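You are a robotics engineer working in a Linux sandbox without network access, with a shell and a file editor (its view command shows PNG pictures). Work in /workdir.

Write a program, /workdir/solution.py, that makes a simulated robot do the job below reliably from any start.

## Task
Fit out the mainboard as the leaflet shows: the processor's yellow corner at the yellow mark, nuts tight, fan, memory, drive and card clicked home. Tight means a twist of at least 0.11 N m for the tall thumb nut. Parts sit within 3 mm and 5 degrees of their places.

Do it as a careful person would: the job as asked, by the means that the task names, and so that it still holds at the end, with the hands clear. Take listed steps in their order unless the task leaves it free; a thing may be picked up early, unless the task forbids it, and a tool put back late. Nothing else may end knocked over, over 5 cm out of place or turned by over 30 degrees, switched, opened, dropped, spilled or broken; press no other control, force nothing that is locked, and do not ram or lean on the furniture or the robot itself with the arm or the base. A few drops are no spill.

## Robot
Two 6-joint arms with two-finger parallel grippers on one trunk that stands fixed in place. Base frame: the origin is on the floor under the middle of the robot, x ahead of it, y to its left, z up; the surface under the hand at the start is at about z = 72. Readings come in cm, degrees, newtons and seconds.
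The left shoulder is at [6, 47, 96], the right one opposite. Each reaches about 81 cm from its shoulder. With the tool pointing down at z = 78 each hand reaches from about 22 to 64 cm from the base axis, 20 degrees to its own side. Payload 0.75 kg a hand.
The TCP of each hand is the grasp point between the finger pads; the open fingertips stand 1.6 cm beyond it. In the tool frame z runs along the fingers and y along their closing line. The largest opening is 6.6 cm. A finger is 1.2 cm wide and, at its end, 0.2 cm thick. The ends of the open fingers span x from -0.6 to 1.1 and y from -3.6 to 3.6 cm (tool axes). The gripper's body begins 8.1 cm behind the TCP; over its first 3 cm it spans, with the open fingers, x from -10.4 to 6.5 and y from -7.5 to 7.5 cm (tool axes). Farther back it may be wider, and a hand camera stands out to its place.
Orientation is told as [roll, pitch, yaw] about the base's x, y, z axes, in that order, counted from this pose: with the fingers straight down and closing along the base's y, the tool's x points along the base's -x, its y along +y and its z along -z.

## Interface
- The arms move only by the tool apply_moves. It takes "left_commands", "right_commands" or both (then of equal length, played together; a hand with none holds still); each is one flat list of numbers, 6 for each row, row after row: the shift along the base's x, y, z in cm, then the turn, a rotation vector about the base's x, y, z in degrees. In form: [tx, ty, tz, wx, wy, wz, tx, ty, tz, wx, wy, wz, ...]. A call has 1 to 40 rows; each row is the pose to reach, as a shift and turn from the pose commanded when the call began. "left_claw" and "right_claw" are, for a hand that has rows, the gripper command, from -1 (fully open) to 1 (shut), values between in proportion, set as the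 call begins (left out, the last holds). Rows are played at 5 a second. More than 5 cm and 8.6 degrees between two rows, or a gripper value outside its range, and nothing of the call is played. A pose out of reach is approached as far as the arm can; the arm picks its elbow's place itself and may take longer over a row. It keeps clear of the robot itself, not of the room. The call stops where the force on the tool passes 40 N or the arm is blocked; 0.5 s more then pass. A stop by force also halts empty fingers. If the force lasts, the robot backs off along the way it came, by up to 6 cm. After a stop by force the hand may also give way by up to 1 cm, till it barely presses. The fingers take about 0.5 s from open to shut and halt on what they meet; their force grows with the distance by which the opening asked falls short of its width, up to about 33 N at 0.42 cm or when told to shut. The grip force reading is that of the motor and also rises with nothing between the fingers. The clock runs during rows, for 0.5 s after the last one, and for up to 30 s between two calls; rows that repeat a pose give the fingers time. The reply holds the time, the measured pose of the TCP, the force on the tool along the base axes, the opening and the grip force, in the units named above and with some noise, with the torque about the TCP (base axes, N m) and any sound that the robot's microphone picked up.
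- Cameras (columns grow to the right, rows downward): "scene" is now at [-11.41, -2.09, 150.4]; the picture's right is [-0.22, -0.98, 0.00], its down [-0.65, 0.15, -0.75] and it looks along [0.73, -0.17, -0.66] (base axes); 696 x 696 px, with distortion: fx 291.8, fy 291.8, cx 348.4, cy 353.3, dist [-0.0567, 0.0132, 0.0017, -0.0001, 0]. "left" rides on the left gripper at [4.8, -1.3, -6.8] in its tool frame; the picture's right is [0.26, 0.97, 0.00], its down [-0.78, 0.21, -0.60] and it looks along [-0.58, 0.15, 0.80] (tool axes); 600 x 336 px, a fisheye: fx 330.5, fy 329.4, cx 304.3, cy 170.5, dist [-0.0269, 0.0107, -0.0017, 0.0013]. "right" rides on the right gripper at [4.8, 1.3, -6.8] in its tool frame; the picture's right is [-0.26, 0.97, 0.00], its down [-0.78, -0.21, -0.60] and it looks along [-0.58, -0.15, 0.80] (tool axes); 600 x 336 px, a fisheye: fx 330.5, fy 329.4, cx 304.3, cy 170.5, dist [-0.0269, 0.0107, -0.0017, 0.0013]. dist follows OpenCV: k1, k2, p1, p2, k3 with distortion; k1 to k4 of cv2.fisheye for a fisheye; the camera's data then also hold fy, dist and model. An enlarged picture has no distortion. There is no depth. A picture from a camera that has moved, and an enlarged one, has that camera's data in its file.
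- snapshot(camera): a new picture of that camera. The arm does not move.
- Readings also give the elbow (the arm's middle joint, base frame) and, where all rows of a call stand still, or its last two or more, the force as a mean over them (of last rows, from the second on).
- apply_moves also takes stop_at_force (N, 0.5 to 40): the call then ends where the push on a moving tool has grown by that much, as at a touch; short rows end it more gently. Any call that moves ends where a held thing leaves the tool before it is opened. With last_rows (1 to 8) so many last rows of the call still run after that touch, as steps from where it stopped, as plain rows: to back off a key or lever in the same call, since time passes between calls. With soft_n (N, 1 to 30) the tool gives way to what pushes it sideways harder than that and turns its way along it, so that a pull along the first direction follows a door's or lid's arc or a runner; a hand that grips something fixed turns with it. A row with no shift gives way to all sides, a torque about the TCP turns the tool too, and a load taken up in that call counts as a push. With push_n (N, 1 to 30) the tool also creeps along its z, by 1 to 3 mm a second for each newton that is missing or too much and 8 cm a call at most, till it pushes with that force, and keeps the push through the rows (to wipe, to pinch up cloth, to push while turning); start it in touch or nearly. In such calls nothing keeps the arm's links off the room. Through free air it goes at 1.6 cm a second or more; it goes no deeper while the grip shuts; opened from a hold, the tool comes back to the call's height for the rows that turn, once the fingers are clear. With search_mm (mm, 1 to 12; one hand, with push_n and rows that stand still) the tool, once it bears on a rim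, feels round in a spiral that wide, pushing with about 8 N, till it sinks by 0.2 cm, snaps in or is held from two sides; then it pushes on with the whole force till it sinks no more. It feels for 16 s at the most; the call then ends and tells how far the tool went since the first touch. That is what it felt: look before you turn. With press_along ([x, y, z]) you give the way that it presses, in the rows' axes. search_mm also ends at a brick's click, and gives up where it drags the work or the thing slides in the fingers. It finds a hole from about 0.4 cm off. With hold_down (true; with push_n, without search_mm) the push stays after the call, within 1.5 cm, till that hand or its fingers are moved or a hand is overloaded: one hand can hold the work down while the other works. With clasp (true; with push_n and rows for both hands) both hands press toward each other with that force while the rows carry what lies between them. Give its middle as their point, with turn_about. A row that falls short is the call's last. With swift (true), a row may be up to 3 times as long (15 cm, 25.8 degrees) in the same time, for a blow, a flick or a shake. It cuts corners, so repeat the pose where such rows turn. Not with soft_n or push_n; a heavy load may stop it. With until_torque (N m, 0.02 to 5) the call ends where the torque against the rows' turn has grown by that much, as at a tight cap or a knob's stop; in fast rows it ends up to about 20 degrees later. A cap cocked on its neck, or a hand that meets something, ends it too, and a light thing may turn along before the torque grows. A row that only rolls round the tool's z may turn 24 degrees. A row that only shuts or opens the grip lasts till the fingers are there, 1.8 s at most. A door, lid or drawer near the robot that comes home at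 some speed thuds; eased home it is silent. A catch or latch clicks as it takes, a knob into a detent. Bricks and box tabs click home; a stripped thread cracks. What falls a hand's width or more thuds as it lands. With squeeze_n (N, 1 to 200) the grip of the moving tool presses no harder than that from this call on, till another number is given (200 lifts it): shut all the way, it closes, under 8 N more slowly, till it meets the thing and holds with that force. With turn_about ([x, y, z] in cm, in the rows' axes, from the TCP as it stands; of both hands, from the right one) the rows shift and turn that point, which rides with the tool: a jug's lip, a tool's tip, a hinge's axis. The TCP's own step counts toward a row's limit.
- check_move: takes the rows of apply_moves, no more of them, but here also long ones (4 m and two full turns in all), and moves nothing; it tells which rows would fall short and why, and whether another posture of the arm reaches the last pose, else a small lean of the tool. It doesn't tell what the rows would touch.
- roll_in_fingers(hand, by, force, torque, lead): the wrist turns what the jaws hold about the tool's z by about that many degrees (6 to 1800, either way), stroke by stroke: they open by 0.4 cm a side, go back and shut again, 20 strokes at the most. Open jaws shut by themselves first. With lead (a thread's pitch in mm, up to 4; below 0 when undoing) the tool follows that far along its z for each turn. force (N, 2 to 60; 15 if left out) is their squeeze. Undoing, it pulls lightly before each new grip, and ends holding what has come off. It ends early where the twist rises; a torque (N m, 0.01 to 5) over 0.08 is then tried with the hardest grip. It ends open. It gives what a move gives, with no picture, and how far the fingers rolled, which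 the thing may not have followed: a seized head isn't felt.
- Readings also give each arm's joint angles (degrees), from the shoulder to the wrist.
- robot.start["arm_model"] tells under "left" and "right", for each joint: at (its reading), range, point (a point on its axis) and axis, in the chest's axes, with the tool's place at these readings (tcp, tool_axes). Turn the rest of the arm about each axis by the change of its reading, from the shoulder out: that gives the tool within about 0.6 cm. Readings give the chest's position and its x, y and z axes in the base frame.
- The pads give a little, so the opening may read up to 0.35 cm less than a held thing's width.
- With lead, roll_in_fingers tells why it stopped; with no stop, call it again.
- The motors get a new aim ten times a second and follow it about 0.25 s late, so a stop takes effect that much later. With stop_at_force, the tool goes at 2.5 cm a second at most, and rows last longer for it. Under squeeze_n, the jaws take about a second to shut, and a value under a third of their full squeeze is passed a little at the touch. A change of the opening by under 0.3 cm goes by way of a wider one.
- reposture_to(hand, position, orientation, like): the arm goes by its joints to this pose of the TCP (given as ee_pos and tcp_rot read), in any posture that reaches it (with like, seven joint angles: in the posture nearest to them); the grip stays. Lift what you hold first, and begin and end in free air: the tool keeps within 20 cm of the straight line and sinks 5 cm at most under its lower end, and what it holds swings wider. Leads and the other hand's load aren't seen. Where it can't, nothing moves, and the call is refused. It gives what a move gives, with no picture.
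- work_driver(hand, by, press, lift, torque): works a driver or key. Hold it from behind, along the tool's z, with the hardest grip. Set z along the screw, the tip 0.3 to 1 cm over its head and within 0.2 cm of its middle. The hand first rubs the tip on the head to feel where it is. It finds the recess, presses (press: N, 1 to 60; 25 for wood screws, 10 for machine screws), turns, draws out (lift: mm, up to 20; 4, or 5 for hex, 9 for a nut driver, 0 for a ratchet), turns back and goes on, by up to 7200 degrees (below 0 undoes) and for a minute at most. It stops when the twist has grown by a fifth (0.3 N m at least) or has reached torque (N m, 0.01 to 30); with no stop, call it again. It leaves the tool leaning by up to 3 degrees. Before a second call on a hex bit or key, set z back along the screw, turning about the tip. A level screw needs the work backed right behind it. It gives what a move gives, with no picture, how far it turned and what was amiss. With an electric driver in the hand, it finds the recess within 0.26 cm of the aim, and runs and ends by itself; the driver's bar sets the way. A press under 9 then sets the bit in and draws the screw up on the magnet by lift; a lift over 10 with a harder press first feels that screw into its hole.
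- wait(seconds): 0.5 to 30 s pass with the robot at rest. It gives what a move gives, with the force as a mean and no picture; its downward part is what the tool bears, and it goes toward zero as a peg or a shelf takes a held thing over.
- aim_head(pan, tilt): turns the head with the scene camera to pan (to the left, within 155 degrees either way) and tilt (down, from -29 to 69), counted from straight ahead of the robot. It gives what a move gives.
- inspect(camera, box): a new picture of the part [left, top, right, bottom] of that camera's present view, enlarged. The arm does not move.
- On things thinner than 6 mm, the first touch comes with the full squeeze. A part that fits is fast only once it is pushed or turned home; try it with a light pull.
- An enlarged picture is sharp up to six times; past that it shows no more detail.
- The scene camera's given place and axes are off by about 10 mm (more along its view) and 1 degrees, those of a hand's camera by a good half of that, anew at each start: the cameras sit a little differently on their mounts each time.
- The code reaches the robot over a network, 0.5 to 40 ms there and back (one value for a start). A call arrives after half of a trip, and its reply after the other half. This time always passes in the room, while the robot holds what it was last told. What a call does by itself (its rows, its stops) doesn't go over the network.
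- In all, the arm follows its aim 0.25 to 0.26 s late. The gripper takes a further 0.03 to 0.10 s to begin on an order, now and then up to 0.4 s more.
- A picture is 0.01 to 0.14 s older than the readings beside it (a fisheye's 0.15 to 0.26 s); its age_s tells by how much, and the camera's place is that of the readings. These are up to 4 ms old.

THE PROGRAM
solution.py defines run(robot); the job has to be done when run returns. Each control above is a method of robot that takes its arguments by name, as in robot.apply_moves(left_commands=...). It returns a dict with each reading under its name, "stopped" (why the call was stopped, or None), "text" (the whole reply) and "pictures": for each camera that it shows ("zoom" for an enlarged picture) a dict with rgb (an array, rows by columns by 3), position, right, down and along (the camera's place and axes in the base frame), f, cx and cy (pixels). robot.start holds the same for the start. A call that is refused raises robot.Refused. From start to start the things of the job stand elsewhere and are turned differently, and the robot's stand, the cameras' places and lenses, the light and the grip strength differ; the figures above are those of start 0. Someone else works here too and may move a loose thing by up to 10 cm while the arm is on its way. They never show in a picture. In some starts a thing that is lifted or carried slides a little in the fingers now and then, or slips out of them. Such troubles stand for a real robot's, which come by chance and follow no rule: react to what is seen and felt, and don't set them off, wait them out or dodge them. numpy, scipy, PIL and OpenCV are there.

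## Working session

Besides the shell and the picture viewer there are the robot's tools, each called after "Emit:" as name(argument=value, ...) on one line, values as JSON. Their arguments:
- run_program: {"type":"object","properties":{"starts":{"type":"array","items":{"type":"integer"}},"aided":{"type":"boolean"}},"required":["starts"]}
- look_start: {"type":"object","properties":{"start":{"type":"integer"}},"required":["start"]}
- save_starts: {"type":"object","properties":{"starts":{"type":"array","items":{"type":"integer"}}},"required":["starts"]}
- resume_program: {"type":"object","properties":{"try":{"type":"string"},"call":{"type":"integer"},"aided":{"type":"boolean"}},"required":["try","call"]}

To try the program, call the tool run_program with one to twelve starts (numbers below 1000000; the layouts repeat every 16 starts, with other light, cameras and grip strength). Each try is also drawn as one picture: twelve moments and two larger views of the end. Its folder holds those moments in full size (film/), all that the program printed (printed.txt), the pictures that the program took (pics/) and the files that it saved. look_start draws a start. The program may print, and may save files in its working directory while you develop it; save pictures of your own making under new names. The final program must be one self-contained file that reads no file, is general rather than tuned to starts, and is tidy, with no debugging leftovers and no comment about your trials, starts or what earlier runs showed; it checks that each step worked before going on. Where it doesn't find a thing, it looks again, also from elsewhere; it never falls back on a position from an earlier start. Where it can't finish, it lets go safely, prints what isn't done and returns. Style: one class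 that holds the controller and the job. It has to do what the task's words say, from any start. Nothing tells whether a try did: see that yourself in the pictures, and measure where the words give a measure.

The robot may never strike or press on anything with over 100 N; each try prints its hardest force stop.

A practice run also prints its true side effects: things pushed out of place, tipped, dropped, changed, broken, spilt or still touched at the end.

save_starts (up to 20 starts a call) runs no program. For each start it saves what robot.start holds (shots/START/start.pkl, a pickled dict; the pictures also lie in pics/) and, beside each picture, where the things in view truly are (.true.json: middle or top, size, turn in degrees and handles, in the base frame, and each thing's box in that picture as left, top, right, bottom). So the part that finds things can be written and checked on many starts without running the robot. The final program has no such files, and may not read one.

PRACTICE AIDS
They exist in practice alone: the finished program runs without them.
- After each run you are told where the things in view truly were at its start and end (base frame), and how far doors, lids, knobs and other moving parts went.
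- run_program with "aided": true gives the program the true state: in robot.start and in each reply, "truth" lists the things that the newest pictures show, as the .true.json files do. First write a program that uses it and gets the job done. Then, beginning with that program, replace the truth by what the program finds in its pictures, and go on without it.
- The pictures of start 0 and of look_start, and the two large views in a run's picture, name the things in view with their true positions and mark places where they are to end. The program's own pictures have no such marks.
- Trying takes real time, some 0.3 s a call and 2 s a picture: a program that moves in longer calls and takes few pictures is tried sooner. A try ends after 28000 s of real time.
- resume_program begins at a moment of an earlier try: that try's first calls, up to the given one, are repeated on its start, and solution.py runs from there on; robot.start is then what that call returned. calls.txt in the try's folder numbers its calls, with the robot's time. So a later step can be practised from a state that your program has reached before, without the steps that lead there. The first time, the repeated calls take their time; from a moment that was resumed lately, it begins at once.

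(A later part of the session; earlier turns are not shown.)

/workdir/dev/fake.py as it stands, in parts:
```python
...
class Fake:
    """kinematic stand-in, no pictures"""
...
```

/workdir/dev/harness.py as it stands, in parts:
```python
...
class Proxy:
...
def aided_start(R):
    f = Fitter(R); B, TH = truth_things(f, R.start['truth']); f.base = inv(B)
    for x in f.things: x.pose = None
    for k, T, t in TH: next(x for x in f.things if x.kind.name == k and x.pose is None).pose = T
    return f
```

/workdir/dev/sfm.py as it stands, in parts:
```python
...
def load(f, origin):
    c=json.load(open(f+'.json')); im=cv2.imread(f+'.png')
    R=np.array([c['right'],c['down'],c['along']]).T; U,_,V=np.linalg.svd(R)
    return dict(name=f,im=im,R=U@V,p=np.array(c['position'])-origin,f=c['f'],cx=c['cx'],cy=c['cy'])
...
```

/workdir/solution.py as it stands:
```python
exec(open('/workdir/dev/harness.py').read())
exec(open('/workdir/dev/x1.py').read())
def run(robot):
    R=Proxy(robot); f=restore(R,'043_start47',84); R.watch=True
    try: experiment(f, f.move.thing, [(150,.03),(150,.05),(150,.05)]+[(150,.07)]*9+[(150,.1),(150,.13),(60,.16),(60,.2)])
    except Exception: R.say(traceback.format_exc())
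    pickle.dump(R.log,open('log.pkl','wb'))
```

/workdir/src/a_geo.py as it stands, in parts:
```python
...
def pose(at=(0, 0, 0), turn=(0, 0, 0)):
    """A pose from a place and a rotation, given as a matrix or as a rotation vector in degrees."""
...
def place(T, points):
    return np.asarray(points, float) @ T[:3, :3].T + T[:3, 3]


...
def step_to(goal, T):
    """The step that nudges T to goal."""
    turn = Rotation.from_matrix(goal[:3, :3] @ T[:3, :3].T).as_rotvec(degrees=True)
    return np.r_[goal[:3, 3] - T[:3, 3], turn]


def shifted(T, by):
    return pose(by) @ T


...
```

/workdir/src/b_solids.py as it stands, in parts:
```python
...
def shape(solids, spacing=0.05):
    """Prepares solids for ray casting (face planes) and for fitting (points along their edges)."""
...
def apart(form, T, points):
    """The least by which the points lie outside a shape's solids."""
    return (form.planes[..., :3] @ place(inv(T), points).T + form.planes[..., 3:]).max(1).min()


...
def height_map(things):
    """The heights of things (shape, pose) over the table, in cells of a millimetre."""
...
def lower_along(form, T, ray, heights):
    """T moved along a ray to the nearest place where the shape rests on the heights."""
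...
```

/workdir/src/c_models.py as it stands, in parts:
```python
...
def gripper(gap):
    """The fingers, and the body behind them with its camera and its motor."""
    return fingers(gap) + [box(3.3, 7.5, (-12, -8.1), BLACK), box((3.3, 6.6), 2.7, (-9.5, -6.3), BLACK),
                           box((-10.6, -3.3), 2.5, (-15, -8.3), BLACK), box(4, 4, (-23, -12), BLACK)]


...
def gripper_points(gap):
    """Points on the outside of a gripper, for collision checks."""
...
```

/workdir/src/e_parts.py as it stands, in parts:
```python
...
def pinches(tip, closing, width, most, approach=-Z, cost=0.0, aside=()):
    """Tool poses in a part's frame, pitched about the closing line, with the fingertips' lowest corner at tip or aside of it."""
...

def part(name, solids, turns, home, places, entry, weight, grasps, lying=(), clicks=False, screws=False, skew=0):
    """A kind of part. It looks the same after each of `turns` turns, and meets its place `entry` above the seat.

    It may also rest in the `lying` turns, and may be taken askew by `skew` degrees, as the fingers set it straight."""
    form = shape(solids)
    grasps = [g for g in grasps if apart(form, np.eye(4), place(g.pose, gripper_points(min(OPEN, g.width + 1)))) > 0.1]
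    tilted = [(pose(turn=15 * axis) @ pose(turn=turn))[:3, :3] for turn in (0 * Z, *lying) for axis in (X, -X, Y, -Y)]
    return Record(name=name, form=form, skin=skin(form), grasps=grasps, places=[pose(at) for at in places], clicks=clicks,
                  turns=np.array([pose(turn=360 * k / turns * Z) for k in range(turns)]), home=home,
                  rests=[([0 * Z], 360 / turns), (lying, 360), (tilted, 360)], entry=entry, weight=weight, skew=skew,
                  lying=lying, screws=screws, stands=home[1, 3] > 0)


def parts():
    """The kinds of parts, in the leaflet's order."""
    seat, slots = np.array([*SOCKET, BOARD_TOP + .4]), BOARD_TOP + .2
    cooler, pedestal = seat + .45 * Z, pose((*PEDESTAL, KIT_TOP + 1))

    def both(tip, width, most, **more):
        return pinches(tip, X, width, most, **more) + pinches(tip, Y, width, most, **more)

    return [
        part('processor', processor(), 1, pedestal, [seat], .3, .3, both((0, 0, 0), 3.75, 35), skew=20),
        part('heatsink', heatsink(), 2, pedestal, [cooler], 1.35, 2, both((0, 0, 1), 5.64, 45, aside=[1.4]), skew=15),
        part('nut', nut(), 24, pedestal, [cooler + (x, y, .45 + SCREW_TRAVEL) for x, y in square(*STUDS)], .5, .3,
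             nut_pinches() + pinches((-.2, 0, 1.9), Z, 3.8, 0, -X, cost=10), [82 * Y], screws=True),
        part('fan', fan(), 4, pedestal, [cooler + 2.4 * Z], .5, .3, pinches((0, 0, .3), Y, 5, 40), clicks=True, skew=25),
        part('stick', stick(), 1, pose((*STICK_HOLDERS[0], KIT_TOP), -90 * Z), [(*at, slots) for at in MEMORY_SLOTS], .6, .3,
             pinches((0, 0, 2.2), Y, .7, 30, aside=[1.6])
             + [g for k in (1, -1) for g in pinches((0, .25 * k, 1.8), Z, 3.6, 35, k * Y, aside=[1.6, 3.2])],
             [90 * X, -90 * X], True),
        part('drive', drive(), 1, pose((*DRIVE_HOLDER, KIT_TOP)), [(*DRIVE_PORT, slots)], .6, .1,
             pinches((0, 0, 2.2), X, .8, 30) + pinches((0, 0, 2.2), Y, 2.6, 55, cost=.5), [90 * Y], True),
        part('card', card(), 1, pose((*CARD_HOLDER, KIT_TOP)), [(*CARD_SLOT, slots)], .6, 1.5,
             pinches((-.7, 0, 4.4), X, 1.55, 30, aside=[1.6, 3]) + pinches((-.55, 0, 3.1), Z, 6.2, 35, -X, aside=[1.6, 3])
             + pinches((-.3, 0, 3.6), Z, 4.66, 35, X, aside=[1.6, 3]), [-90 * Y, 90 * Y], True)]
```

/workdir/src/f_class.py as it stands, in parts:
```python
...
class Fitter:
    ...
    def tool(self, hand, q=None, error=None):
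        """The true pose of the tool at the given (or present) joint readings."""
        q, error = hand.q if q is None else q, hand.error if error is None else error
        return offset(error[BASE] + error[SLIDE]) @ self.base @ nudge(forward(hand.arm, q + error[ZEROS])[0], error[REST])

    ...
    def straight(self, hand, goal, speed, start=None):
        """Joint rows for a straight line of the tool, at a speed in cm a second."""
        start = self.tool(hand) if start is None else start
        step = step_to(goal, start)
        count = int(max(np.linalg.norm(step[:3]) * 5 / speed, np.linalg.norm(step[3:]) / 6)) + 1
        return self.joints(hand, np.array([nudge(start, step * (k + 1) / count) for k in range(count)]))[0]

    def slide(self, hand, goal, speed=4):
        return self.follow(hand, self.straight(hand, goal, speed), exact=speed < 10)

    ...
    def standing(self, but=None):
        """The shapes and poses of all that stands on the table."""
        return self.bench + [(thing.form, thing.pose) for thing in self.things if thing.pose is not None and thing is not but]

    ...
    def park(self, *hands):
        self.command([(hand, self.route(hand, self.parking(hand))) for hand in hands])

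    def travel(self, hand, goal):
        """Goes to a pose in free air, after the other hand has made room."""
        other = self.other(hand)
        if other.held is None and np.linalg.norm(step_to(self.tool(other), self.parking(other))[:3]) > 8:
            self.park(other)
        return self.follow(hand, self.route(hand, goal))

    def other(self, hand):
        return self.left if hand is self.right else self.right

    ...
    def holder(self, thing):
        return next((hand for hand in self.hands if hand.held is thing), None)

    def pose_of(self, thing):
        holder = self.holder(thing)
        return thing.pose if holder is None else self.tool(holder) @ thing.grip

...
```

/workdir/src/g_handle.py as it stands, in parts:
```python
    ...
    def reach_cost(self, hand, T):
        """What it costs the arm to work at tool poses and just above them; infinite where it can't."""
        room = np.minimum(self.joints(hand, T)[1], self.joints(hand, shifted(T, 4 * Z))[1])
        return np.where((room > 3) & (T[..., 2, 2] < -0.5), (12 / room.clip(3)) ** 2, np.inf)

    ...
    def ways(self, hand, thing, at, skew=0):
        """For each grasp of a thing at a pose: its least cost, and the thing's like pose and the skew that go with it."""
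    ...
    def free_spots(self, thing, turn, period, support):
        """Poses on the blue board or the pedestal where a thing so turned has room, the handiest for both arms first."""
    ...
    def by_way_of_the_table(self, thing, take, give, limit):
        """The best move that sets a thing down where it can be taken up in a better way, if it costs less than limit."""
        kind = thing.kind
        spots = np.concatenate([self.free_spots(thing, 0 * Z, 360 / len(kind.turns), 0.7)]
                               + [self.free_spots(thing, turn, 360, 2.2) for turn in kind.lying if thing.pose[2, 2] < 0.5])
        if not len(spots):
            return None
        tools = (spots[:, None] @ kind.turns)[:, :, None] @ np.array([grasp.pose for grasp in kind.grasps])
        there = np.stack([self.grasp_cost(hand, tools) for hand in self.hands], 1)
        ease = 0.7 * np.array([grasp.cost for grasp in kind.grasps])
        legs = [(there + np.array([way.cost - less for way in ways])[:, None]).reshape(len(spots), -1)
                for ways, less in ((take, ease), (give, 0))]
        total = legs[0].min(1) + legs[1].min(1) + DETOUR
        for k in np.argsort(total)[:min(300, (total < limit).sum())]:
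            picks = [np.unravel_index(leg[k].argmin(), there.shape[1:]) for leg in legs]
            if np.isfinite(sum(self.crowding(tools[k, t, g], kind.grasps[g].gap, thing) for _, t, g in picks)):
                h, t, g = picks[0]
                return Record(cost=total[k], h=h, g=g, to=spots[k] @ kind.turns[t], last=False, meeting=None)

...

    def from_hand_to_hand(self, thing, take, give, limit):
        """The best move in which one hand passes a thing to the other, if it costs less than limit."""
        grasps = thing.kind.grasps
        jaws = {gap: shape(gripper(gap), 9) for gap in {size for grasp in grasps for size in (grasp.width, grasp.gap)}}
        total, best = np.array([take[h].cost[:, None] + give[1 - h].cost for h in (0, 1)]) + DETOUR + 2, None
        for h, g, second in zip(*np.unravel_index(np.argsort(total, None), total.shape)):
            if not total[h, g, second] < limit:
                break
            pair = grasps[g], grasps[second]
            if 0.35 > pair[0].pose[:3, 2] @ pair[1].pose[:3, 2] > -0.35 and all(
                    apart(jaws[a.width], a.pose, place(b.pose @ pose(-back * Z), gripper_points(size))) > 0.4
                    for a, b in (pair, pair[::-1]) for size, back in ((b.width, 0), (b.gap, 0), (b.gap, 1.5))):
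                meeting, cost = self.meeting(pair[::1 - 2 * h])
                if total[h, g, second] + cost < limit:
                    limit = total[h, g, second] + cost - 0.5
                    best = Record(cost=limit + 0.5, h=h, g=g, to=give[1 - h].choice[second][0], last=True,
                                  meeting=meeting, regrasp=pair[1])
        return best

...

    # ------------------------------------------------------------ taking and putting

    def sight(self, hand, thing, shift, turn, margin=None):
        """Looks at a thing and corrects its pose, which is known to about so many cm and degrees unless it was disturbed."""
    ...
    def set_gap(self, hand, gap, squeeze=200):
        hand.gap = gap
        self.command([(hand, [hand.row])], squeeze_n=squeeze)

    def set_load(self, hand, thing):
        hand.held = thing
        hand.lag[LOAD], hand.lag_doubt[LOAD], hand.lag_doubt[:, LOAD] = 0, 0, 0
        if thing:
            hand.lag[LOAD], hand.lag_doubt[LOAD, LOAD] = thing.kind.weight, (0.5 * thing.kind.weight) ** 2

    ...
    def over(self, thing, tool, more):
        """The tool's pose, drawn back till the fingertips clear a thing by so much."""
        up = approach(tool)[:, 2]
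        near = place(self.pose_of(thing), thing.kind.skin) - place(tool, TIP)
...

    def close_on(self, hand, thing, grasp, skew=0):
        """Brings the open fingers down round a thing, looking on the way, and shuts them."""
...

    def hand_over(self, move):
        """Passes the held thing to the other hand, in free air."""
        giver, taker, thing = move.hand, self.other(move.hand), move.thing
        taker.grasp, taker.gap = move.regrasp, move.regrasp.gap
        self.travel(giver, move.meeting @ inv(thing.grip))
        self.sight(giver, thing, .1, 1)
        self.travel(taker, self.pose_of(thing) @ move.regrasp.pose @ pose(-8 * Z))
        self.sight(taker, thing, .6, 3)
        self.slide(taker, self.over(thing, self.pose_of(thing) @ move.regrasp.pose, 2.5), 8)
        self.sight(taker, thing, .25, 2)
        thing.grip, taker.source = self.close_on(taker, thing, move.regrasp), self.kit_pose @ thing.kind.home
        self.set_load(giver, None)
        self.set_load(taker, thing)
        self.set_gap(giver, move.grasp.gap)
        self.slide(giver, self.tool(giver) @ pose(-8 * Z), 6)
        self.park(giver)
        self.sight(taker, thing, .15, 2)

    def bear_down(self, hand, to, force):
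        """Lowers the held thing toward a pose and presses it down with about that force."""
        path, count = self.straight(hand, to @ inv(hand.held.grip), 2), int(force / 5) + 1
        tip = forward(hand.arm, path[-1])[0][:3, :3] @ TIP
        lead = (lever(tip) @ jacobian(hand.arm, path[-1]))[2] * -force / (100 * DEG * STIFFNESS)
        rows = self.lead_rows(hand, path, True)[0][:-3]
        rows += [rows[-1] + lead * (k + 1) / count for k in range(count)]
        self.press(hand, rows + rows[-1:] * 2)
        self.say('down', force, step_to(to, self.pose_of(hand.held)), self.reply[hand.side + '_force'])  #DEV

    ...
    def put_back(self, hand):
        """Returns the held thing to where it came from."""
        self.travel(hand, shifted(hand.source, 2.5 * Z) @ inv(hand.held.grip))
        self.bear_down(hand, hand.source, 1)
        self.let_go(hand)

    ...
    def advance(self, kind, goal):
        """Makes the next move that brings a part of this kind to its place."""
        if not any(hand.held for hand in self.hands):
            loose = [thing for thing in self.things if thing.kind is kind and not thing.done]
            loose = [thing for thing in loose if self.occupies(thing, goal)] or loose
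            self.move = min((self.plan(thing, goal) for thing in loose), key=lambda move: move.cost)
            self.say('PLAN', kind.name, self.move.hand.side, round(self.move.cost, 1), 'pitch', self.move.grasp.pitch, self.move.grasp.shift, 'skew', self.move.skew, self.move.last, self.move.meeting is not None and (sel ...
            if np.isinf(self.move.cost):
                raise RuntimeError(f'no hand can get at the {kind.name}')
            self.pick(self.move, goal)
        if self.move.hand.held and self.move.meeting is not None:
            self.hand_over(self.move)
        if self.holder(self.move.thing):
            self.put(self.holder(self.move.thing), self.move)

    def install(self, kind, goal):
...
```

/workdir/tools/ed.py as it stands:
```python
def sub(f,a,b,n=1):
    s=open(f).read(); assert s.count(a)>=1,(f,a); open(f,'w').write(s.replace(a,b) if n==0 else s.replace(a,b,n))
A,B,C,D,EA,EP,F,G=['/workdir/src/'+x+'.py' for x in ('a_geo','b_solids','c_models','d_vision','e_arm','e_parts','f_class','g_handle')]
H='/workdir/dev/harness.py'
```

```bash
cd /workdir; for f in runs/0[2-4]*/log.txt; do grep -B5 -A0 "left the tool" $f | grep -v "took over" | cut -c1-170 | sed "s|^|${f:5:11} |"; done | grep -v MISHAP | head -70; grep -v "    follow" runs/043_start49/log.txt | sed -n '/^\[68 /,/^\[80 /p' | cut -c1-150;  grep -v "    follow" runs/043_start49/log.txt | sed -n '/^\[366 /,/^\[378 /p' | cut -c1-150
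```

```text
020_start3/ [110 226s] back [ 55.03  35.    90.12  -5.42  29.77 150.22] [0.09 0.03 3.2 ]
020_start3/ [111 231s] turn [  55.01   34.86   89.96   -2.68   30.1  -150.11] [-0.04 -0.05  3.36] [-0.08, 0.0, 0.04] 1.54 10.9
020_start3/ [112 231s] [([39.4, 2.6, 78.7], 118.0), ([40.0, -2.7, 75.6], -89.0)]
020_start3/ [112 231s] checkpoint 
020_start3/ [113 235s] back [ 54.95  34.86  89.83  -4.77  30.34 149.56] [ 0.07 -0.01  3.42]
020_start3/ [114 239s] apply_moves ['stopped in row 19 (left hand): the held thing left the tool; the commanded pose is now the measured one']
022_start3/ [136 306s]     follow 1 1 miss [-0.04  0.08 -0.03] dq [-0.06 -0.05  0.13  0.25  0.04 -0.48] [ 0.7  1.  -1.  -0.5 -0.6  1. ] lag [-1.26 -0.18  0.01  0.08  1.16  0.32  1.97
022_start3/ [137 313s] turn [  55.94   35.76   89.37   -3.     32.46 -149.77] [-1.1   0.08  2.5 ] [0.41, 0.24, -0.06] 0.01 18.1
022_start3/ [138 313s] [([39.5, 2.5, 78.4], 127.0), ([40.0, -2.8, 75.6], -89.0)]
022_start3/ [138 313s] checkpoint 
022_start3/ [139 318s] back [ 55.36  35.75  88.95  -9.22  30.92 149.76] [0.59 0.14 3.03]
022_start3/ [140 321s] apply_moves ['stopped in row 15 (left hand): the held thing left the tool; the commanded pose is now the measured one']
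032_start3/ [159 322s] stroke 168 2352 0.041 [-0.02 -0.02  0.01 -0.03] [-0.53 -0.03 -0.03 -0.03] [ 0.03 -0.06  0.2 ] 1.47 ([45.8, 2.4, 78.4], 69.0)
032_start3/ [161 326s]     follow 1 1 miss [ 0.15 -0.17  0.57] dq [-0.03 -0.38 -0.33  0.1   0.14  0.07] [ 0.3  1.  -1.  -0.  -1.   0.3] lag [-1.35  0.02  0.09 -0.01  1.2   0.28  3.52
032_start3/ [162 328s]     follow 1 1 miss [ 0.09 -0.01  0.19] dq [-0.02 -0.06 -0.26 -0.09  0.2  -0.23] [ 0.3  1.   1.  -1.  -1.  -0.7] lag [-1.34  0.07  0.13 -0.05  1.2   0.29  3.53
032_start3/ [167 333s] stroke 35 2422 -0.008 [-0.07 -0.05 -0.03  0.02] [-0.63 -0.33 -0.23 -0.13] [-0.01  0.01  0.2 ] 1.49 ([45.8, 2.4, 78.4], 17.0)
032_start3/ [173 339s] stroke 35 2492 0.008 [-0.06 -0.07 -0.06 -0.07] [-0.63 -0.43 -0.43 -0.33] [-0.03  0.07  0.09] 1.52 ([45.8, 2.4, 78.4], 11.0)
032_start3/ [175 345s] apply_moves ['stopped in row 14 (left hand): the held thing left the tool; the commanded pose is now the measured one']
033_start3/ [181 349s]     follow 1 1 miss [-0.03  0.03 -0.26] dq [-0.    0.05  0.4   0.02 -0.48  0.15] [ 0.4 -0.5  1.  -0.1 -1.   0.5] lag [-1.52  0.17 -0.05 -0.05  1.18  0.34  3.42
033_start3/ [182 351s]     follow 1 2 miss [ 0.06 -0.    0.01] dq [-0.01 -0.03  0.04 -0.08 -0.15 -0.16] [ 0.2 -1.  -1.  -0.2  1.  -1. ] lag [-1.51  0.16 -0.05 -0.01  1.18  0.34  3.43
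033_start3/ [183 352s]     follow 1 1 miss [-0.01  0.02  0.12] dq [-0.01 -0.41  0.59  0.02 -0.4   0.25] [-0.   1.   1.   0.8 -1.   1. ] lag [-1.41  0.04 -0.05  0.08  1.22  0.31  3.43
033_start3/ [187 358s] stroke 168 3024 0.032 [-0.03 -0.03 -0.02] [-0.25  0.08  0.13] 1.52 5.0 ([46.1, 2.1, 78.4], 23.0)
033_start3/ [189 364s]     follow 1 1 miss [ 0.05 -0.04  0.18] dq [-0.01 -0.2   0.04  0.01 -0.08  0.07] [ 0.1 -1.   1.  -0.1 -1.   0.3] lag [-1.35  0.02 -0.05  0.1   1.2   0.31  3.41
033_start3/ [190 366s] apply_moves ['stopped in row 9 (left hand): the held thing left the tool; the commanded pose is now the measured one']
042_start43 [25 76s]     follow 1 2 miss [ 0.07 -0.03 -0.05] dq [-0.03  0.1  -0.08  0.05 -0.13 -0.09] [ 0.3  1.   1.  -1.  -1.  -0.1] lag [-1.09  0.04 -0.   -0.04  1.16  0.31  3.82]
042_start43 [25 76s] at grasp [-0.06  0.03  0.05  0.1   0.09  0.02]
042_start43 [26 77s] gap 3.64 33.4
042_start43 [27 80s]     follow 1 4 miss [-0.04  0.06 -0.23] dq [-0.03  0.35 -0.23  0.    0.26 -0.25] [ 0.1 -1.  -1.  -1.   1.   1. ] lag [-1.26  0.11 -0.   -0.15  1.3   0.27  3.81]
042_start43 [28 80s] sight processor False [(0.58, 0.16), (0.58, 0.16)] 670 [ 0.02 -0.01 -0.06 -0.15 -2.19 -0.6 ]
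042_start43 [29 82s] apply_moves ['stopped in row 9 (left hand): the held thing left the tool; the commanded pose is now the measured one']
042_start43 --
042_start43 [85 255s]     follow 1 2 miss [ 0.06 -0.01 -0.3 ] dq [ 0.02  0.43 -0.13 -0.19 -0.28  0.04] [ 1.  1.  1. -1. -1.  1.] lag [-1.36  0.04  0.01 -0.03  1.5   0.35  3.61]
042_start43 [86 255s] sight heatsink False [(0.69, 0.31), (0.62, 0.29)] 1313 [ 0.1  -0.06  0.04  0.39  0.06  0.11]
042_start43 [87 259s]     follow 1 4 miss [-0.04  0.1  -0.11] dq [-0.08  0.17 -0.07  0.02  0.12 -0.34] [ 0.9  1.  -1.  -1.  -1.   1. ] lag [-1.44  0.07  0.   -0.08  1.49  0.34  3.6 ]
042_start43 [87 259s] at grasp [ 0.03 -0.09  0.11 -0.15 -0.3   0.17]
042_start43 [88 260s] gap 5.53 33.8
042_start43 [89 262s] apply_moves ['stopped in row 9 (left hand): the held thing left the tool; the commanded pose is now the measured one']
043_start32 [670 1338s]     follow 1 3 miss [-0.02  0.01 -0.05] dq [ 0.11 -0.07  0.24 -0.24 -0.3  -0.06] [-1.  1. -1.  1. -1. -1.] lag [-1.   -0.38  0.05  0.22  1.09  0.26  2.6 ]
043_start32 [671 1338s] sight card False [(0.91, 0.27), (0.92, 0.3)] 915 [ 0.13 -0.17 -0.08 -1.   -1.02  0.11]
043_start32 [672 1342s]     follow 1 5 miss [ 0.1  -0.06 -0.01] dq [-0.04  0.19 -0.34 -0.11  0.2   0.23] [ 1.  1.  1. -1. -1.  1.] lag [-1.08 -0.23  0.1   0.13  1.08  0.31  2.61]
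043_start32 [672 1342s] at grasp [-0.1   0.05  0.01  0.1  -0.05  0.2 ]
043_start32 [673 1343s] gap 1.51 33.1
043_start32 [674 1345s] apply_moves ['stopped in row 9 (right hand): the held thing left the tool; the commanded pose is now the measured one']
043_start45 [77 158s] learn 0.78 1898 [-0.05 -0.07  0.02  0.08  0.17 -0.01]
043_start45 [77 158s] sight nut True [(0.69, 0.17), (0.69, 0.17)] 367 [ 0.    0.01  0.01 -0.05 -0.09  0.08]
043_start45 [78 161s]     follow 1 2 miss [ 0.02 -0.07  0.15] dq [ 0.07 -0.12 -0.02 -0.1  -0.06  0.21] [ 1.   1.  -1.   1.  -1.  -0.1] lag [-1.21  0.1  -0.04  0.05  1.23  0.48  2.98]
043_start45 [78 161s] settled [-0.03  0.07 -0.15  0.09  0.16 -0.1 ]
043_start45 [78 161s] checkpoint lined
043_start45 [79 162s] apply_moves ['stopped in row 7 (left hand): the held thing left the tool; the commanded pose is now the measured one']
043_start47 [144 307s] SLID [-0.    0.01  0.   -0.    0.   -0.11] [-0.02 -0.06  0.    0.    0.   -0.14]
043_start47 [145 310s]     follow 1 3 miss [0.08 0.   0.05] dq [-0.03 -0.12  0.19 -0.09 -0.32  0.12] [ 0.4  1.   1.  -1.  -1.   1. ] lag [-1.51 -0.41  0.06  0.35  1.3   0.23  1.84]
043_start47 [148 315s] stroke -217 twist 0.009 astray [ 0.12 -0.05 -0.1 ] [ 0.07 -0.    0.28] [-0.02  0.01  0.  ] tilt 17 1.73 12.0 
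043_start47 [151 323s] stroke -217 twist -0.021 astray [ 0.15 -0.05 -0.29] [0.76 0.6  0.51] [-0.03  0.    0.  ] tilt 17 0.9 7.5 
043_start47 [152 324s] reposture_to ['stopped (left hand): the held thing left the tool; the commanded pose is now the measured one']
043_start47 --
043_start47 [191 398s]     follow 0 9 miss [-0.02  0.02  0.15] dq [-0.05 -0.22  0.14  0.17  0.05 -0.27] [ 1.  1.  1.  1. -1. -1.] lag [-1.76 -0.71 -0.33  0.59  1.36  0.45  1.87]
043_start47 [192 398s] learn 0.78 1270 [ 0.08 -0.09  0.17 -0.02 -0.05  0.13]
043_start47 [193 401s]     follow 1 4 miss [ 0.04  0.06 -0.06] dq [-0.14  0.13 -0.15  0.23  0.15 -0.16] [ 1.  1.  1. -1. -1.  1.] lag [-1.82 -0.62 -0.47  0.51  1.34  0.46  1.95]
043_start47 [195 405s]     follow 1 2 miss [ 0.03  0.08 -0.04] dq [ 0.13 -0.35  0.82 -0.66 -0.7   0.48] [ 1.  -1.  -1.  -0.5  1.   1. ] lag [-1.78 -0.71 -0.47  0.58  1.32  0.5   1.97
043_start47 [196 407s]     follow 1 1 miss [0.1  0.   0.08] dq [ 0.13 -0.14  0.18 -0.66 -0.31  0.53] [-1.  1. -1.  1. -1. -1.] lag [-1.76 -0.74 -0.35  0.63  1.33  0.51  1.97]
043_start47 [198 410s] apply_moves ['stopped in row 9 (left hand): the held thing left the tool; the commanded pose is now the measured one']
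043_start47 --
043_start47 [206 420s] learn 0.85 1764 [ 0.12 -0.05 -0.02 -0.18 -0.19 -0.14]
043_start47 [207 423s]     follow 1 4 miss [ 0.07 -0.06  0.39] dq [-0.   -0.14 -0.48 -0.01  0.53 -0.05] [-1.  1.  1.  1. -1. -1.] lag [-1.46 -0.38 -0.13  0.06  1.35  0.55  2.02]
043_start47 [208 425s]     follow 1 1 miss [-0.03 -0.06  0.01] dq [ 0.09  0.03 -0.09 -0.11  0.03  0.15] [ 0.   1.   1.   0.1 -1.   0.5] lag [-1.47 -0.34 -0.13  0.05  1.35  0.56  2.02
043_start47 [211 431s] stroke -217 twist 0.016 astray [ 0.01 -0.01 -0.12] [0.84 0.41 0.52] [-0.02  0.01  0.  ] tilt 16 0.95 6.4 
043_start47 [212 432s] reposture_to ['stopped (left hand): the held thing left the tool; the commanded pose is now the measured one']
043_start47 --
043_start47 [227 463s]     follow 1 2 miss [ 0.11  0.19 -0.13] dq [-0.05 -0.48  1.32 -0.54 -1.31  0.02] [-1.  1. -1.  1.  1. -1.] lag [-1.44 -0.96 -0.65  0.76  1.3   0.68  2.05]
043_start47 [228 465s]     follow 1 2 miss [-0.07  0.07 -0.25] dq [ 0.2  -0.59  1.78 -0.72 -1.75  0.45] [ 1.  -1.  -1.   1.   1.   0.5] lag [-1.43 -0.99 -0.63  0.79  1.29  0.69  2.06
[68 154s] took over [ 0.01  0.02 -0.07 -0.1   0.22  0.  ]
[68 154s] MISHAP stopped in row 20 (right hand): the held thing left the tool; the commanded pose is now the measured one
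[69 154s] took over [-0.06 -0.37 -0.01  0.14 -0.04  0.  ]
[70 155s] took over [0. 0. 0. 0. 0. 0.]
[75 161s] check heatsink 0.38
[75 161s] check nut 0.53
[75 161s] check nut 0.5
[75 161s] check nut 0.5
[75 161s] check nut 0.49
[75 161s] check fan 0.37
[75 161s] check stick 0.33
[75 161s] check stick 0.3
[75 161s] check drive 0.4
[75 161s] check card 0.37
[75 161s] search processor [-3.   0.   1.2] 1 0.33
[75 161s] found [2.54 0.99 3.83] [-4.74 -2.42  0.47]
[75 161s] PLAN processor right 2.6 pitch 10 0 skew 0.0 True False
[77 176s] learn 0.87 6169 [-0.    0.02 -0.   -0.15 -0.13  0.04]
[77 176s] sight processor True [(0.87, 0.41), (0.87, 0.41)] 537 [ 0.05 -0.04 -0.08  0.17  2.01  0.24]
[77 176s] sits [-0.   -0.45  0.15 -4.56 -0.42  0.79]
[79 179s] learn 0.81 3572 [ 0.04 -0.02  0.15 -0.04  0.19  0.02]
[79 179s] sight processor True [(0.86, 0.31), (0.86, 0.31)] 784 [-0.01  0.   -0.   -0.03 -1.87 -0.02]
[80 182s] at grasp [-0.15 -0.09 -0.03 -0.23  0.1  -0.06]
[366 663s] took over [ 0.01 -0.01  0.01  0.   -0.09  0.  ]
[366 663s] MISHAP stopped in row 9 (left hand): the held thing left the tool; the commanded pose is now the measured one
[367 664s] took over [-0.   -0.02  0.   -0.    0.01  0.  ]
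[369 665s] took over [ 0.17 -0.24 -0.03 -0.22  0.42  0.2 ]
[373 668s] check nut 0.5
[373 668s] check nut 0.48
[373 668s] check fan 0.39
[373 668s] check stick 0.34
[373 668s] check stick 0.3
[373 668s] check drive 0.41
[373 668s] check card 0.35
[373 668s] search nut [-3.  29.   1.2] 1 0.22
[373 668s] found [-11.67  35.26   1.35] [-20.   -11.9    2.87]
[373 668s] PLAN nut left 5.5 pitch 0 0 skew 0.0 False False
[375 679s] sight nut False [(0.63, 0.12), (0.63, 0.13)] 206 [ 0.15 -0.14 -0.19  0.32  0.28 -0.06]
[377 682s] sight nut False [(0.63, 0.2), (0.65, 0.2)] 346 [ 0.01 -0.04  0.14 -0.32 -0.08 -0.06]
[378 684s] at grasp [ 0.02  0.03 -0.1   0.19  0.12 -0.3 ]
```

```bash
cd /workdir; python - <<'P'
exec(open('/workdir/tools/ed.py').read())
s=open(G).read()
a=s.index('    def from_hand_to_hand('); b=s.index('    # ------------------------------------------------------------ taking and putting')
s=s[:a]+'''    def passing(self, h, firsts, take, seconds, give, limit):
        """How hand h best passes a thing to the other, given the grasps of both and their costs; None if not under limit."""
        jaws = {grasp.width: None for grasp in firsts + seconds}
        jaws = {width: shape(gripper(width), 9) for width in jaws}
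        total, best = np.add.outer(take, give) + DETOUR + 2, None
        for first, second in zip(*np.unravel_index(np.argsort(total, None), total.shape)):
            if not total[first, second] < limit:
                break
            pair = firsts[first], seconds[second]
            if abs(pair[0].pose[:3, 2] @ pair[1].pose[:3, 2]) < 0.35 and all(
                    apart(jaws[a.width], a.pose, place(b.pose @ pose(-back * Z), gripper_points(size))) > 0.4
                    for a, b in (pair, pair[::-1]) for size, back in ((b.width, 0), (b.gap, 0), (b.gap, 1.5))):
                meeting, cost = self.meeting(pair[::1 - 2 * h])
                if total[first, second] + cost < limit:
                    limit = total[first, second] + cost - 0.5
                    best = Record(cost=limit + 0.5, first=first, second=second, passes=[(meeting, pair[1])])
        return best

    def from_hand_to_hand(self, kind, h, take, give, limit):
        """The best move in which hand h passes a thing to the other, if it costs less than limit."""
        way = self.passing(h, kind.grasps, take[h].cost, kind.grasps, give[1 - h].cost, limit)
        return way and Record(cost=way.cost, h=h, g=way.first, to=give[1 - h].choice[way.second][0], last=True, passes=way.passes)

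    def there_and_back(self, kind, h, take, give, limit):
        """The best move in which the other hand holds a thing while hand h takes it anew, if it costs less than limit."""
        best = None
        for loan in kind.loans:
            there = self.passing(h, kind.grasps, take[h].cost, [loan], [loan.cost], limit - DETOUR)
            back = there and self.passing(1 - h, [loan], [0], kind.grasps, give[h].cost, limit - there.cost)
            if back:
                limit = there.cost + back.cost
                best = Record(cost=limit, h=h, g=there.first, to=give[h].choice[back.second][0], last=True,
                              passes=there.passes + back.passes)
        return best

    def plan(self, thing, goal):
        """The next move of a thing: straight to its goal, by way of the table, or from hand to hand."""
        kind = thing.kind
        take = [self.ways(hand, thing, thing.pose, kind.skew) for hand in self.hands]
        give = [self.ways(hand, thing, goal) for hand in self.hands]
        cost = np.array([a.cost + b.cost for a, b in zip(take, give)]) - [grasp.cost for grasp in kind.grasps]
        h, g = np.unravel_index(cost.argmin(), cost.shape)
        move = Record(cost=cost[h, g], h=h, g=g, to=give[h].choice[g][0], last=True, passes=[])
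        if move.cost > DETOUR:
            move = self.by_way_of_the_table(thing, take, give, move.cost) or move
        for way, worth in ((self.from_hand_to_hand, 3 * DETOUR), (self.there_and_back, 8 * DETOUR)):
            for h in (0, 1):
                move = move.cost > worth and way(kind, h, take, give, move.cost) or move
        move.thing, move.hand, move.grasp = thing, self.hands[move.h], kind.grasps[move.g]
        thing.pose, move.skew = take[move.h].choice[move.g]
        return move

'''+s[b:]
s=s.replace('''        jaws = {grasp.width: None for grasp in firsts + seconds}
        jaws = {width: shape(gripper(width), 9) for width in jaws}
''','''        jaws = {width: shape(gripper(width), 9) for width in {grasp.width for grasp in firsts + seconds}}
''')
s=s.replace('''        spots = np.concatenate([self.free_spots(thing, 0 * Z, 360 / len(kind.turns), 0.7)]
                               + [self.free_spots(thing, turn, 360, 2.2) for turn in kind.lying if thing.pose[2, 2] < 0.5])
        if not len(spots):
            return None
''','''        rests = [(0 * Z, 360 / len(kind.turns), 0.7)] * kind.stands + [(turn, 360, 2.2) for turn in kind.lying if thing.pose[2, 2] < 0.5]
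        spots = np.array([spot for rest in rests for spot in self.free_spots(thing, *rest)])
        if not len(spots):
            return None
''')
s=s.replace("last=False, meeting=None)","last=False, passes=[])")
a=s.index('    def hand_over(self, move):'); b=s.index('    def bear_down(')
s=s[:a]+'''    def hand_over(self, move):
        """Passes the held thing to the other hand, in free air."""
        giver, taker, thing = move.hand, self.other(move.hand), move.thing
        meeting, grasp = move.passes[0]
        taker.grasp, taker.gap = grasp, grasp.gap
        self.travel(giver, meeting @ inv(thing.grip))
        self.sight(giver, thing, .1, 1)
        self.travel(taker, self.pose_of(thing) @ grasp.pose @ pose(-8 * Z))
        self.sight(taker, thing, .6, 3)
        self.slide(taker, self.over(thing, self.pose_of(thing) @ grasp.pose, 2.5), 8)
        self.sight(taker, thing, .25, 2)
        thing.grip, taker.source = self.close_on(taker, thing, grasp), None
        move.hand, move.passes = taker, move.passes[1:]
        self.set_load(giver, None)
        self.set_load(taker, thing)
        self.set_gap(giver, giver.grasp.gap)
        self.slide(giver, self.tool(giver) @ pose(-8 * Z), 6)
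        self.park(giver)
        self.sight(taker, thing, .15, 2)

'''+s[b:]
s=s.replace('''        """Returns the held thing to where it came from."""
        self.travel(hand, shifted(hand.source, 2.5 * Z) @ inv(hand.held.grip))
        self.bear_down(hand, hand.source, 1)
''','''        """Returns the held thing to where it came from; one that came from the other hand, to the handiest free spot."""
        thing = hand.held
        if hand.source is None:
            spots = np.concatenate([self.free_spots(thing, turn, 360, 2.2) for turn in [0 * Z] * thing.kind.stands + [*thing.kind.lying]])
            hand.source = spots[self.reach_cost(hand, spots @ inv(thing.grip)).argmin()]
        self.travel(hand, shifted(hand.source, 2.5 * Z) @ inv(thing.grip))
        self.bear_down(hand, hand.source, 1)
''')
s=s.replace("self.move.meeting is not None and (self.move.regrasp.pitch, self.move.regrasp.shift))","[(g.width, g.pitch, g.shift) for _, g in self.move.passes])")
s=s.replace('''        if self.move.hand.held and self.move.meeting is not None:
            self.hand_over(self.move)
        if self.holder(self.move.thing):
            self.put(self.holder(self.move.thing), self.move)
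''','''        while self.move.hand.held and self.move.passes:
            self.hand_over(self.move)
        if self.move.hand.held:
            self.put(self.move.hand, self.move)
''')
open(G,'w').write(s)
sub(EP,"lying=(), clicks=False, screws=False, skew=0):","lying=(), clicks=False, screws=False, skew=0, loans=()):")
sub(EP,'''It may also rest in the `lying` turns, and may be taken askew by `skew` degrees, as the fingers set it straight."""''','''It may also rest in the `lying` turns, and may be taken askew by `skew` degrees, as the fingers set it straight.
    The `loans` are grasps by which one hand holds it while the other takes it anew."""''')
sub(EP,"stands=home[1, 3] > 0)","stands=bool(home[1, 3] > 0), loans=loans)")
sub(EP,"[90 * X, -90 * X], True),","[90 * X, -90 * X], True, loans=[g for k in (1, -1) for g in pinches((4.6 * k, 0, 2), Y, .7, 10, -k * X)]),")
sub(EP,"[-90 * Y, 90 * Y], True)]","[-90 * Y, 90 * Y], True,\n             loans=pinches((-.7, -4.2, 3.4), X, 1.55, 10, Y))]")
sub(H,"    return f\ndef aided_start","    if f.move and not hasattr(f.move, 'passes'): f.move.passes = []; f.move.hand = f.holder(f.move.thing) or f.move.hand\n    return f\ndef aided_start")
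P
cat > dev/t62.py <<'P'
exec(open('/workdir/dev/fake.py').read().split("if __name__")[0])
os.makedirs('/tmp/fake',exist_ok=True); os.chdir('/tmp/fake')
names=sys.argv[1].split(','); rng=np.random.default_rng(1); N=int(sys.argv[3]) if len(sys.argv)>3 else 3
for L in eval(sys.argv[2]):
  f=aided_start(Proxy(Fake(L))); f.say=lambda *a:None
  for t,p in zip(f.things,pickle.load(open(f'/workdir/dev/found_{L}.pkl','rb'))): t.pose=p
  goals=[g for k in f.kinds for g in k.places]
  for t,goal in zip(f.things,goals):
    if t.kind.name in names:
      src=t.pose; out=[]
      for n in range(N):
        s=0 if n%2==0 else rng.uniform(0.1,1); at=src[:2,3]*(1-s)+goal[:2,3]*s+rng.normal(size=2)*1.5
        ly=t.kind.lying or [0*Z]; turn=np.array(ly[rng.integers(len(ly))])
        yaw=rng.uniform(0,360) if t.kind.name in('nut','drive') or t.kind.stands else step_to(src,np.eye(4))[5]*(1-s)+rng.normal()*15
        T=pose(turn=yaw*Z)@pose(turn=turn); T=shifted(T,np.r_[at,12]-place(T,t.form.centre)); t.pose=None
        t.pose=lower_along(t.form,T,-Z,height_map(f.standing(t))); z=place(t.pose,t.form.corners).min(0)[2]
        t0=time.time(); m=f.plan(t,goal)
        out.append(f"({at[0]:.0f},{at[1]:.0f},{z:.1f}) {m.cost:.0f}{m.hand.side[0]}{'' if m.last else 'T'}{'H'*len(m.passes)} {time.time()-t0:.0f}s")
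      print(L,t.kind.name,' | '.join(out),flush=True)
    t.pose=goal; t.done=True
P
export OMP_NUM_THREADS=1 OPENBLAS_NUM_THREADS=1; (timeout 500 python dev/t62.py stick,drive,card "[0,12,6,9,2,3]" 4 > /tmp/a.txt 2>&1 &  timeout 500 python dev/t62.py nut "[0,12,2,3,6]" 4 > /tmp/b.txt 2>&1; wait); cat /tmp/a.txt /tmp/b.txt
```

```text
0 stick (-10,-22,1.9) 14rHH 3s | (-5,-18,4.8) 13rHH 3s | (-10,-23,1.9) 14rHH 2s | (-6,-18,4.8) 13rHH 2s
0 stick (-5,-24,1.9) 14rHH 2s | (-0,-10,4.2) 22rHH 2s | (-9,-26,1.9) 14rHH 2s | (-3,-17,3.2) 14rHH 2s
0 drive (-8,-32,1.9) 14rT 1s | (-9,-34,1.9) 15rT 1s | (-8,-37,1.9) 14rT 1s | (-9,-25,1.9) infl 1s
0 card (4,-25,2.2) 13rHH 2s | (-6,-1,6.9) 13rHH 2s | (6,-26,2.2) 13rHH 2s | (-2,-10,8.6) 13rHH 2s
12 stick (-12,-25,1.9) 14rHH 2s | (-1,-15,7.3) 13rHH 2s | (-8,-24,4.8) 14rHH 2s | (-7,-22,4.6) 14rHH 2s
12 stick (-6,-24,1.9) 14rHH 3s | (-5,-18,1.9) 14rHH 2s | (-6,-23,1.9) 14rHH 3s | (-3,-20,1.9) 14rHH 3s
12 drive (-6,-38,1.2) 10r 1s | (-10,-22,1.9) infl 1s | (-7,-35,1.9) 6r 1s | (-7,-24,1.9) 14rT 1s
12 card (7,-25,1.8) 11rH 2s | (-3,-3,7.3) 11rH 2s | (3,-24,2.2) 11rH 2s | (-7,-5,6.9) 11rH 2s
6 stick (-6,-25,4.8) 14rHH 3s | (-6,-18,4.8) 13rHH 3s | (-11,-23,1.9) 14rHH 3s | (-1,-8,4.2) 14rHH 3s
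6 stick (-7,-21,1.9) 14rHH 3s | (-0,-12,3.9) 14rHH 3s | (-5,-25,1.9) 14rHH 3s | (-1,-12,4.2) 14rHH 3s
6 drive (-10,-35,1.9) 10r 1s | (-7,-16,1.9) 10r 1s | (-7,-34,1.9) 9r 1s | (-8,-7,4.0) infl 1s
6 card (0,-28,2.2) 10rH 2s | (-2,-12,6.9) 10rH 3s | (2,-27,2.2) 10rH 2s | (2,-15,1.8) 10rH 3s
9 stick (-11,-23,1.9) 14rHH 3s | (-7,-20,4.8) 14rHH 3s | (-10,-26,1.9) 14rHH 3s | (-2,-7,3.9) 14rHH 3s
9 stick (-7,-23,1.9) 14rHH 3s | (-1,-23,1.2) 14rHH 3s | (-4,-24,1.9) 14rHH 3s | (-2,-14,3.2) 14rHH 3s
9 drive (-8,-35,1.9) 7r 1s | (-8,-14,1.9) infl 1s | (-9,-37,1.9) infl 1s | (-9,-20,1.9) 7r 1s
9 card (6,-25,2.2) 10rH 3s | (5,-18,2.2) 10rH 2s | (7,-23,2.2) 11rH 2s | (-4,-5,6.9) 10rH 2s
2 stick (-11,-23,1.9) 15rHH 3s | (-10,-21,1.9) 15rHH 3s | (-12,-23,1.9) 16rHH 3s | (1,-12,4.0) 24lH 2s
2 stick (-5,-26,1.9) 15rHH 3s | (-4,-19,4.9) 15rHH 3s | (-9,-19,1.9) 15rHH 3s | (-4,-24,4.9) 15rHH 3s
2 drive (-7,-36,1.9) 7r 1s | (-9,-14,1.2) infl 1s | (-9,-37,1.9) infl 1s | (-6,-7,7.0) infl 1s
2 card (5,-29,2.2) 10rH 3s | (-2,-12,6.9) 9rH 2s | (4,-30,2.2) 9rH 2s | (-3,-8,7.0) 10rH 2s
3 stick (-11,-21,1.9) 14rHH 3s | (-7,-21,4.8) 14rHH 3s | (-13,-21,1.9) 14rHH 3s | (-9,-21,1.9) infl 2s
3 stick (-7,-24,1.9) 14rHH 3s | (0,-12,7.0) 14lH 2s | (-4,-24,1.9) 14rHH 3s | (-1,-17,7.1) 14rHH 3s
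3 drive (-10,-36,1.9) infl 1s | (-8,-9,3.3) infl 1s | (-6,-35,1.9) infl 1s | (-7,-18,1.9) infl 1s
3 card (5,-26,2.2) 10rH 3s | (3,-19,3.1) 9rH 3s | (4,-23,2.2) 9rH 3s | (-1,-5,8.6) 9rH 3s
0 nut (-16,21,0.0) infl 2s | (6,7,4.5) infl 2s | (-16,21,1.1) 12lT 2s | (2,7,4.6) 13rT 2s
0 nut (-16,37,0.0) infl 2s | (-7,18,1.2) 8r 2s | (-16,38,1.1) 8lT 2s | (2,-1,6.4) 10r 1s
0 nut (-5,23,1.2) 11lT 1s | (-3,14,1.2) 17lT 2s | (-4,22,1.2) 8lT 1s | (-4,18,2.2) 6r 1s
0 nut (-7,29,1.2) 8lT 1s | (-3,11,5.8) 5r 1s | (-6,31,1.2) 7lT 1s | (-2,5,4.3) infl 2s
12 nut (-14,18,1.2) 15rT 2s | (-8,14,1.2) 13r 2s | (-17,19,-0.0) 9lT 2s | (-0,7,4.5) 16rT 2s
12 nut (-14,35,1.2) 11lT 2s | (-2,13,1.8) infl 2s | (-18,35,-0.0) 16r 2s | (-8,21,1.2) 9rT 2s
12 nut (-6,34,1.2) 5l 1s | (-4,21,2.2) 5l 1s | (-7,33,1.2) 8l 2s | (-8,19,1.2) 17lT 2s
12 nut (-19,26,-0.0) 17lT 2s | (-2,2,3.2) 4r 2s | (-16,25,1.1) 8lT 2s | (-11,16,1.2) 9lT 2s
2 nut (-17,39,-0.0) 7l 2s | (-8,24,2.1) 13lT 2s | (-16,40,-0.0) 14lT 2s | (-6,27,5.0) 4l 2s
2 nut (-17,20,-0.0) 12l 2s | (-8,12,3.2) 11l 2s | (-15,19,1.2) 6l 2s | (3,-1,6.4) 16lT 2s
2 nut (-10,24,2.3) 5l 2s | (-3,12,5.8) 11l 2s | (-7,23,1.2) 9lT 2s | (-5,13,2.5) 6l 2s
2 nut (-3,26,1.2) 10l 2s | (-6,19,2.0) 11l 2s | (-6,29,1.2) 9l 2s | (-4,17,2.2) 5l 2s
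3 nut (-4,40,1.1) 9l 2s | (1,17,2.7) 5l 2s | (-7,38,1.2) 6l 2s | (-4,29,1.2) 5l 2s
3 nut (-7,16,1.2) 10lT 2s | (6,-1,6.8) 8r 2s | (-9,16,1.2) 13lT 2s | (2,3,6.8) 10l 2s
3 nut (-19,22,-0.0) 9l 2s | (-6,13,3.0) 9l 2s | (-12,25,1.2) 10lT 2s | (-11,16,1.2) 7l 2s
3 nut (-6,27,1.2) 7l 2s | (-5,10,3.3) 15lT 2s | (-9,27,1.2) 7l 2s | (-1,-1,6.7) 8l 2s
6 nut (-7,16,1.2) 6l 2s | (-7,13,1.8) 17lT 2s | (-9,15,1.2) 12r 2s | (3,4,6.5) 10r 2s
6 nut (-16,31,-0.0) 16lT 2s | (-14,27,1.2) 17lT 2s | (-16,31,-0.0) 17lT 2s | (-4,10,5.9) 7r 2s
6 nut (-10,28,2.4) 11lT 2s | (-11,27,2.1) 11l 2s | (-12,29,2.1) 11lT 2s | (-11,27,2.0) 5l 2s
6 nut (-17,25,-0.0) 14lT 2s | (-12,20,2.3) 9rT 2s | (-16,24,-0.0) infl 2s | (-1,6,8.6) 6r 2s
```

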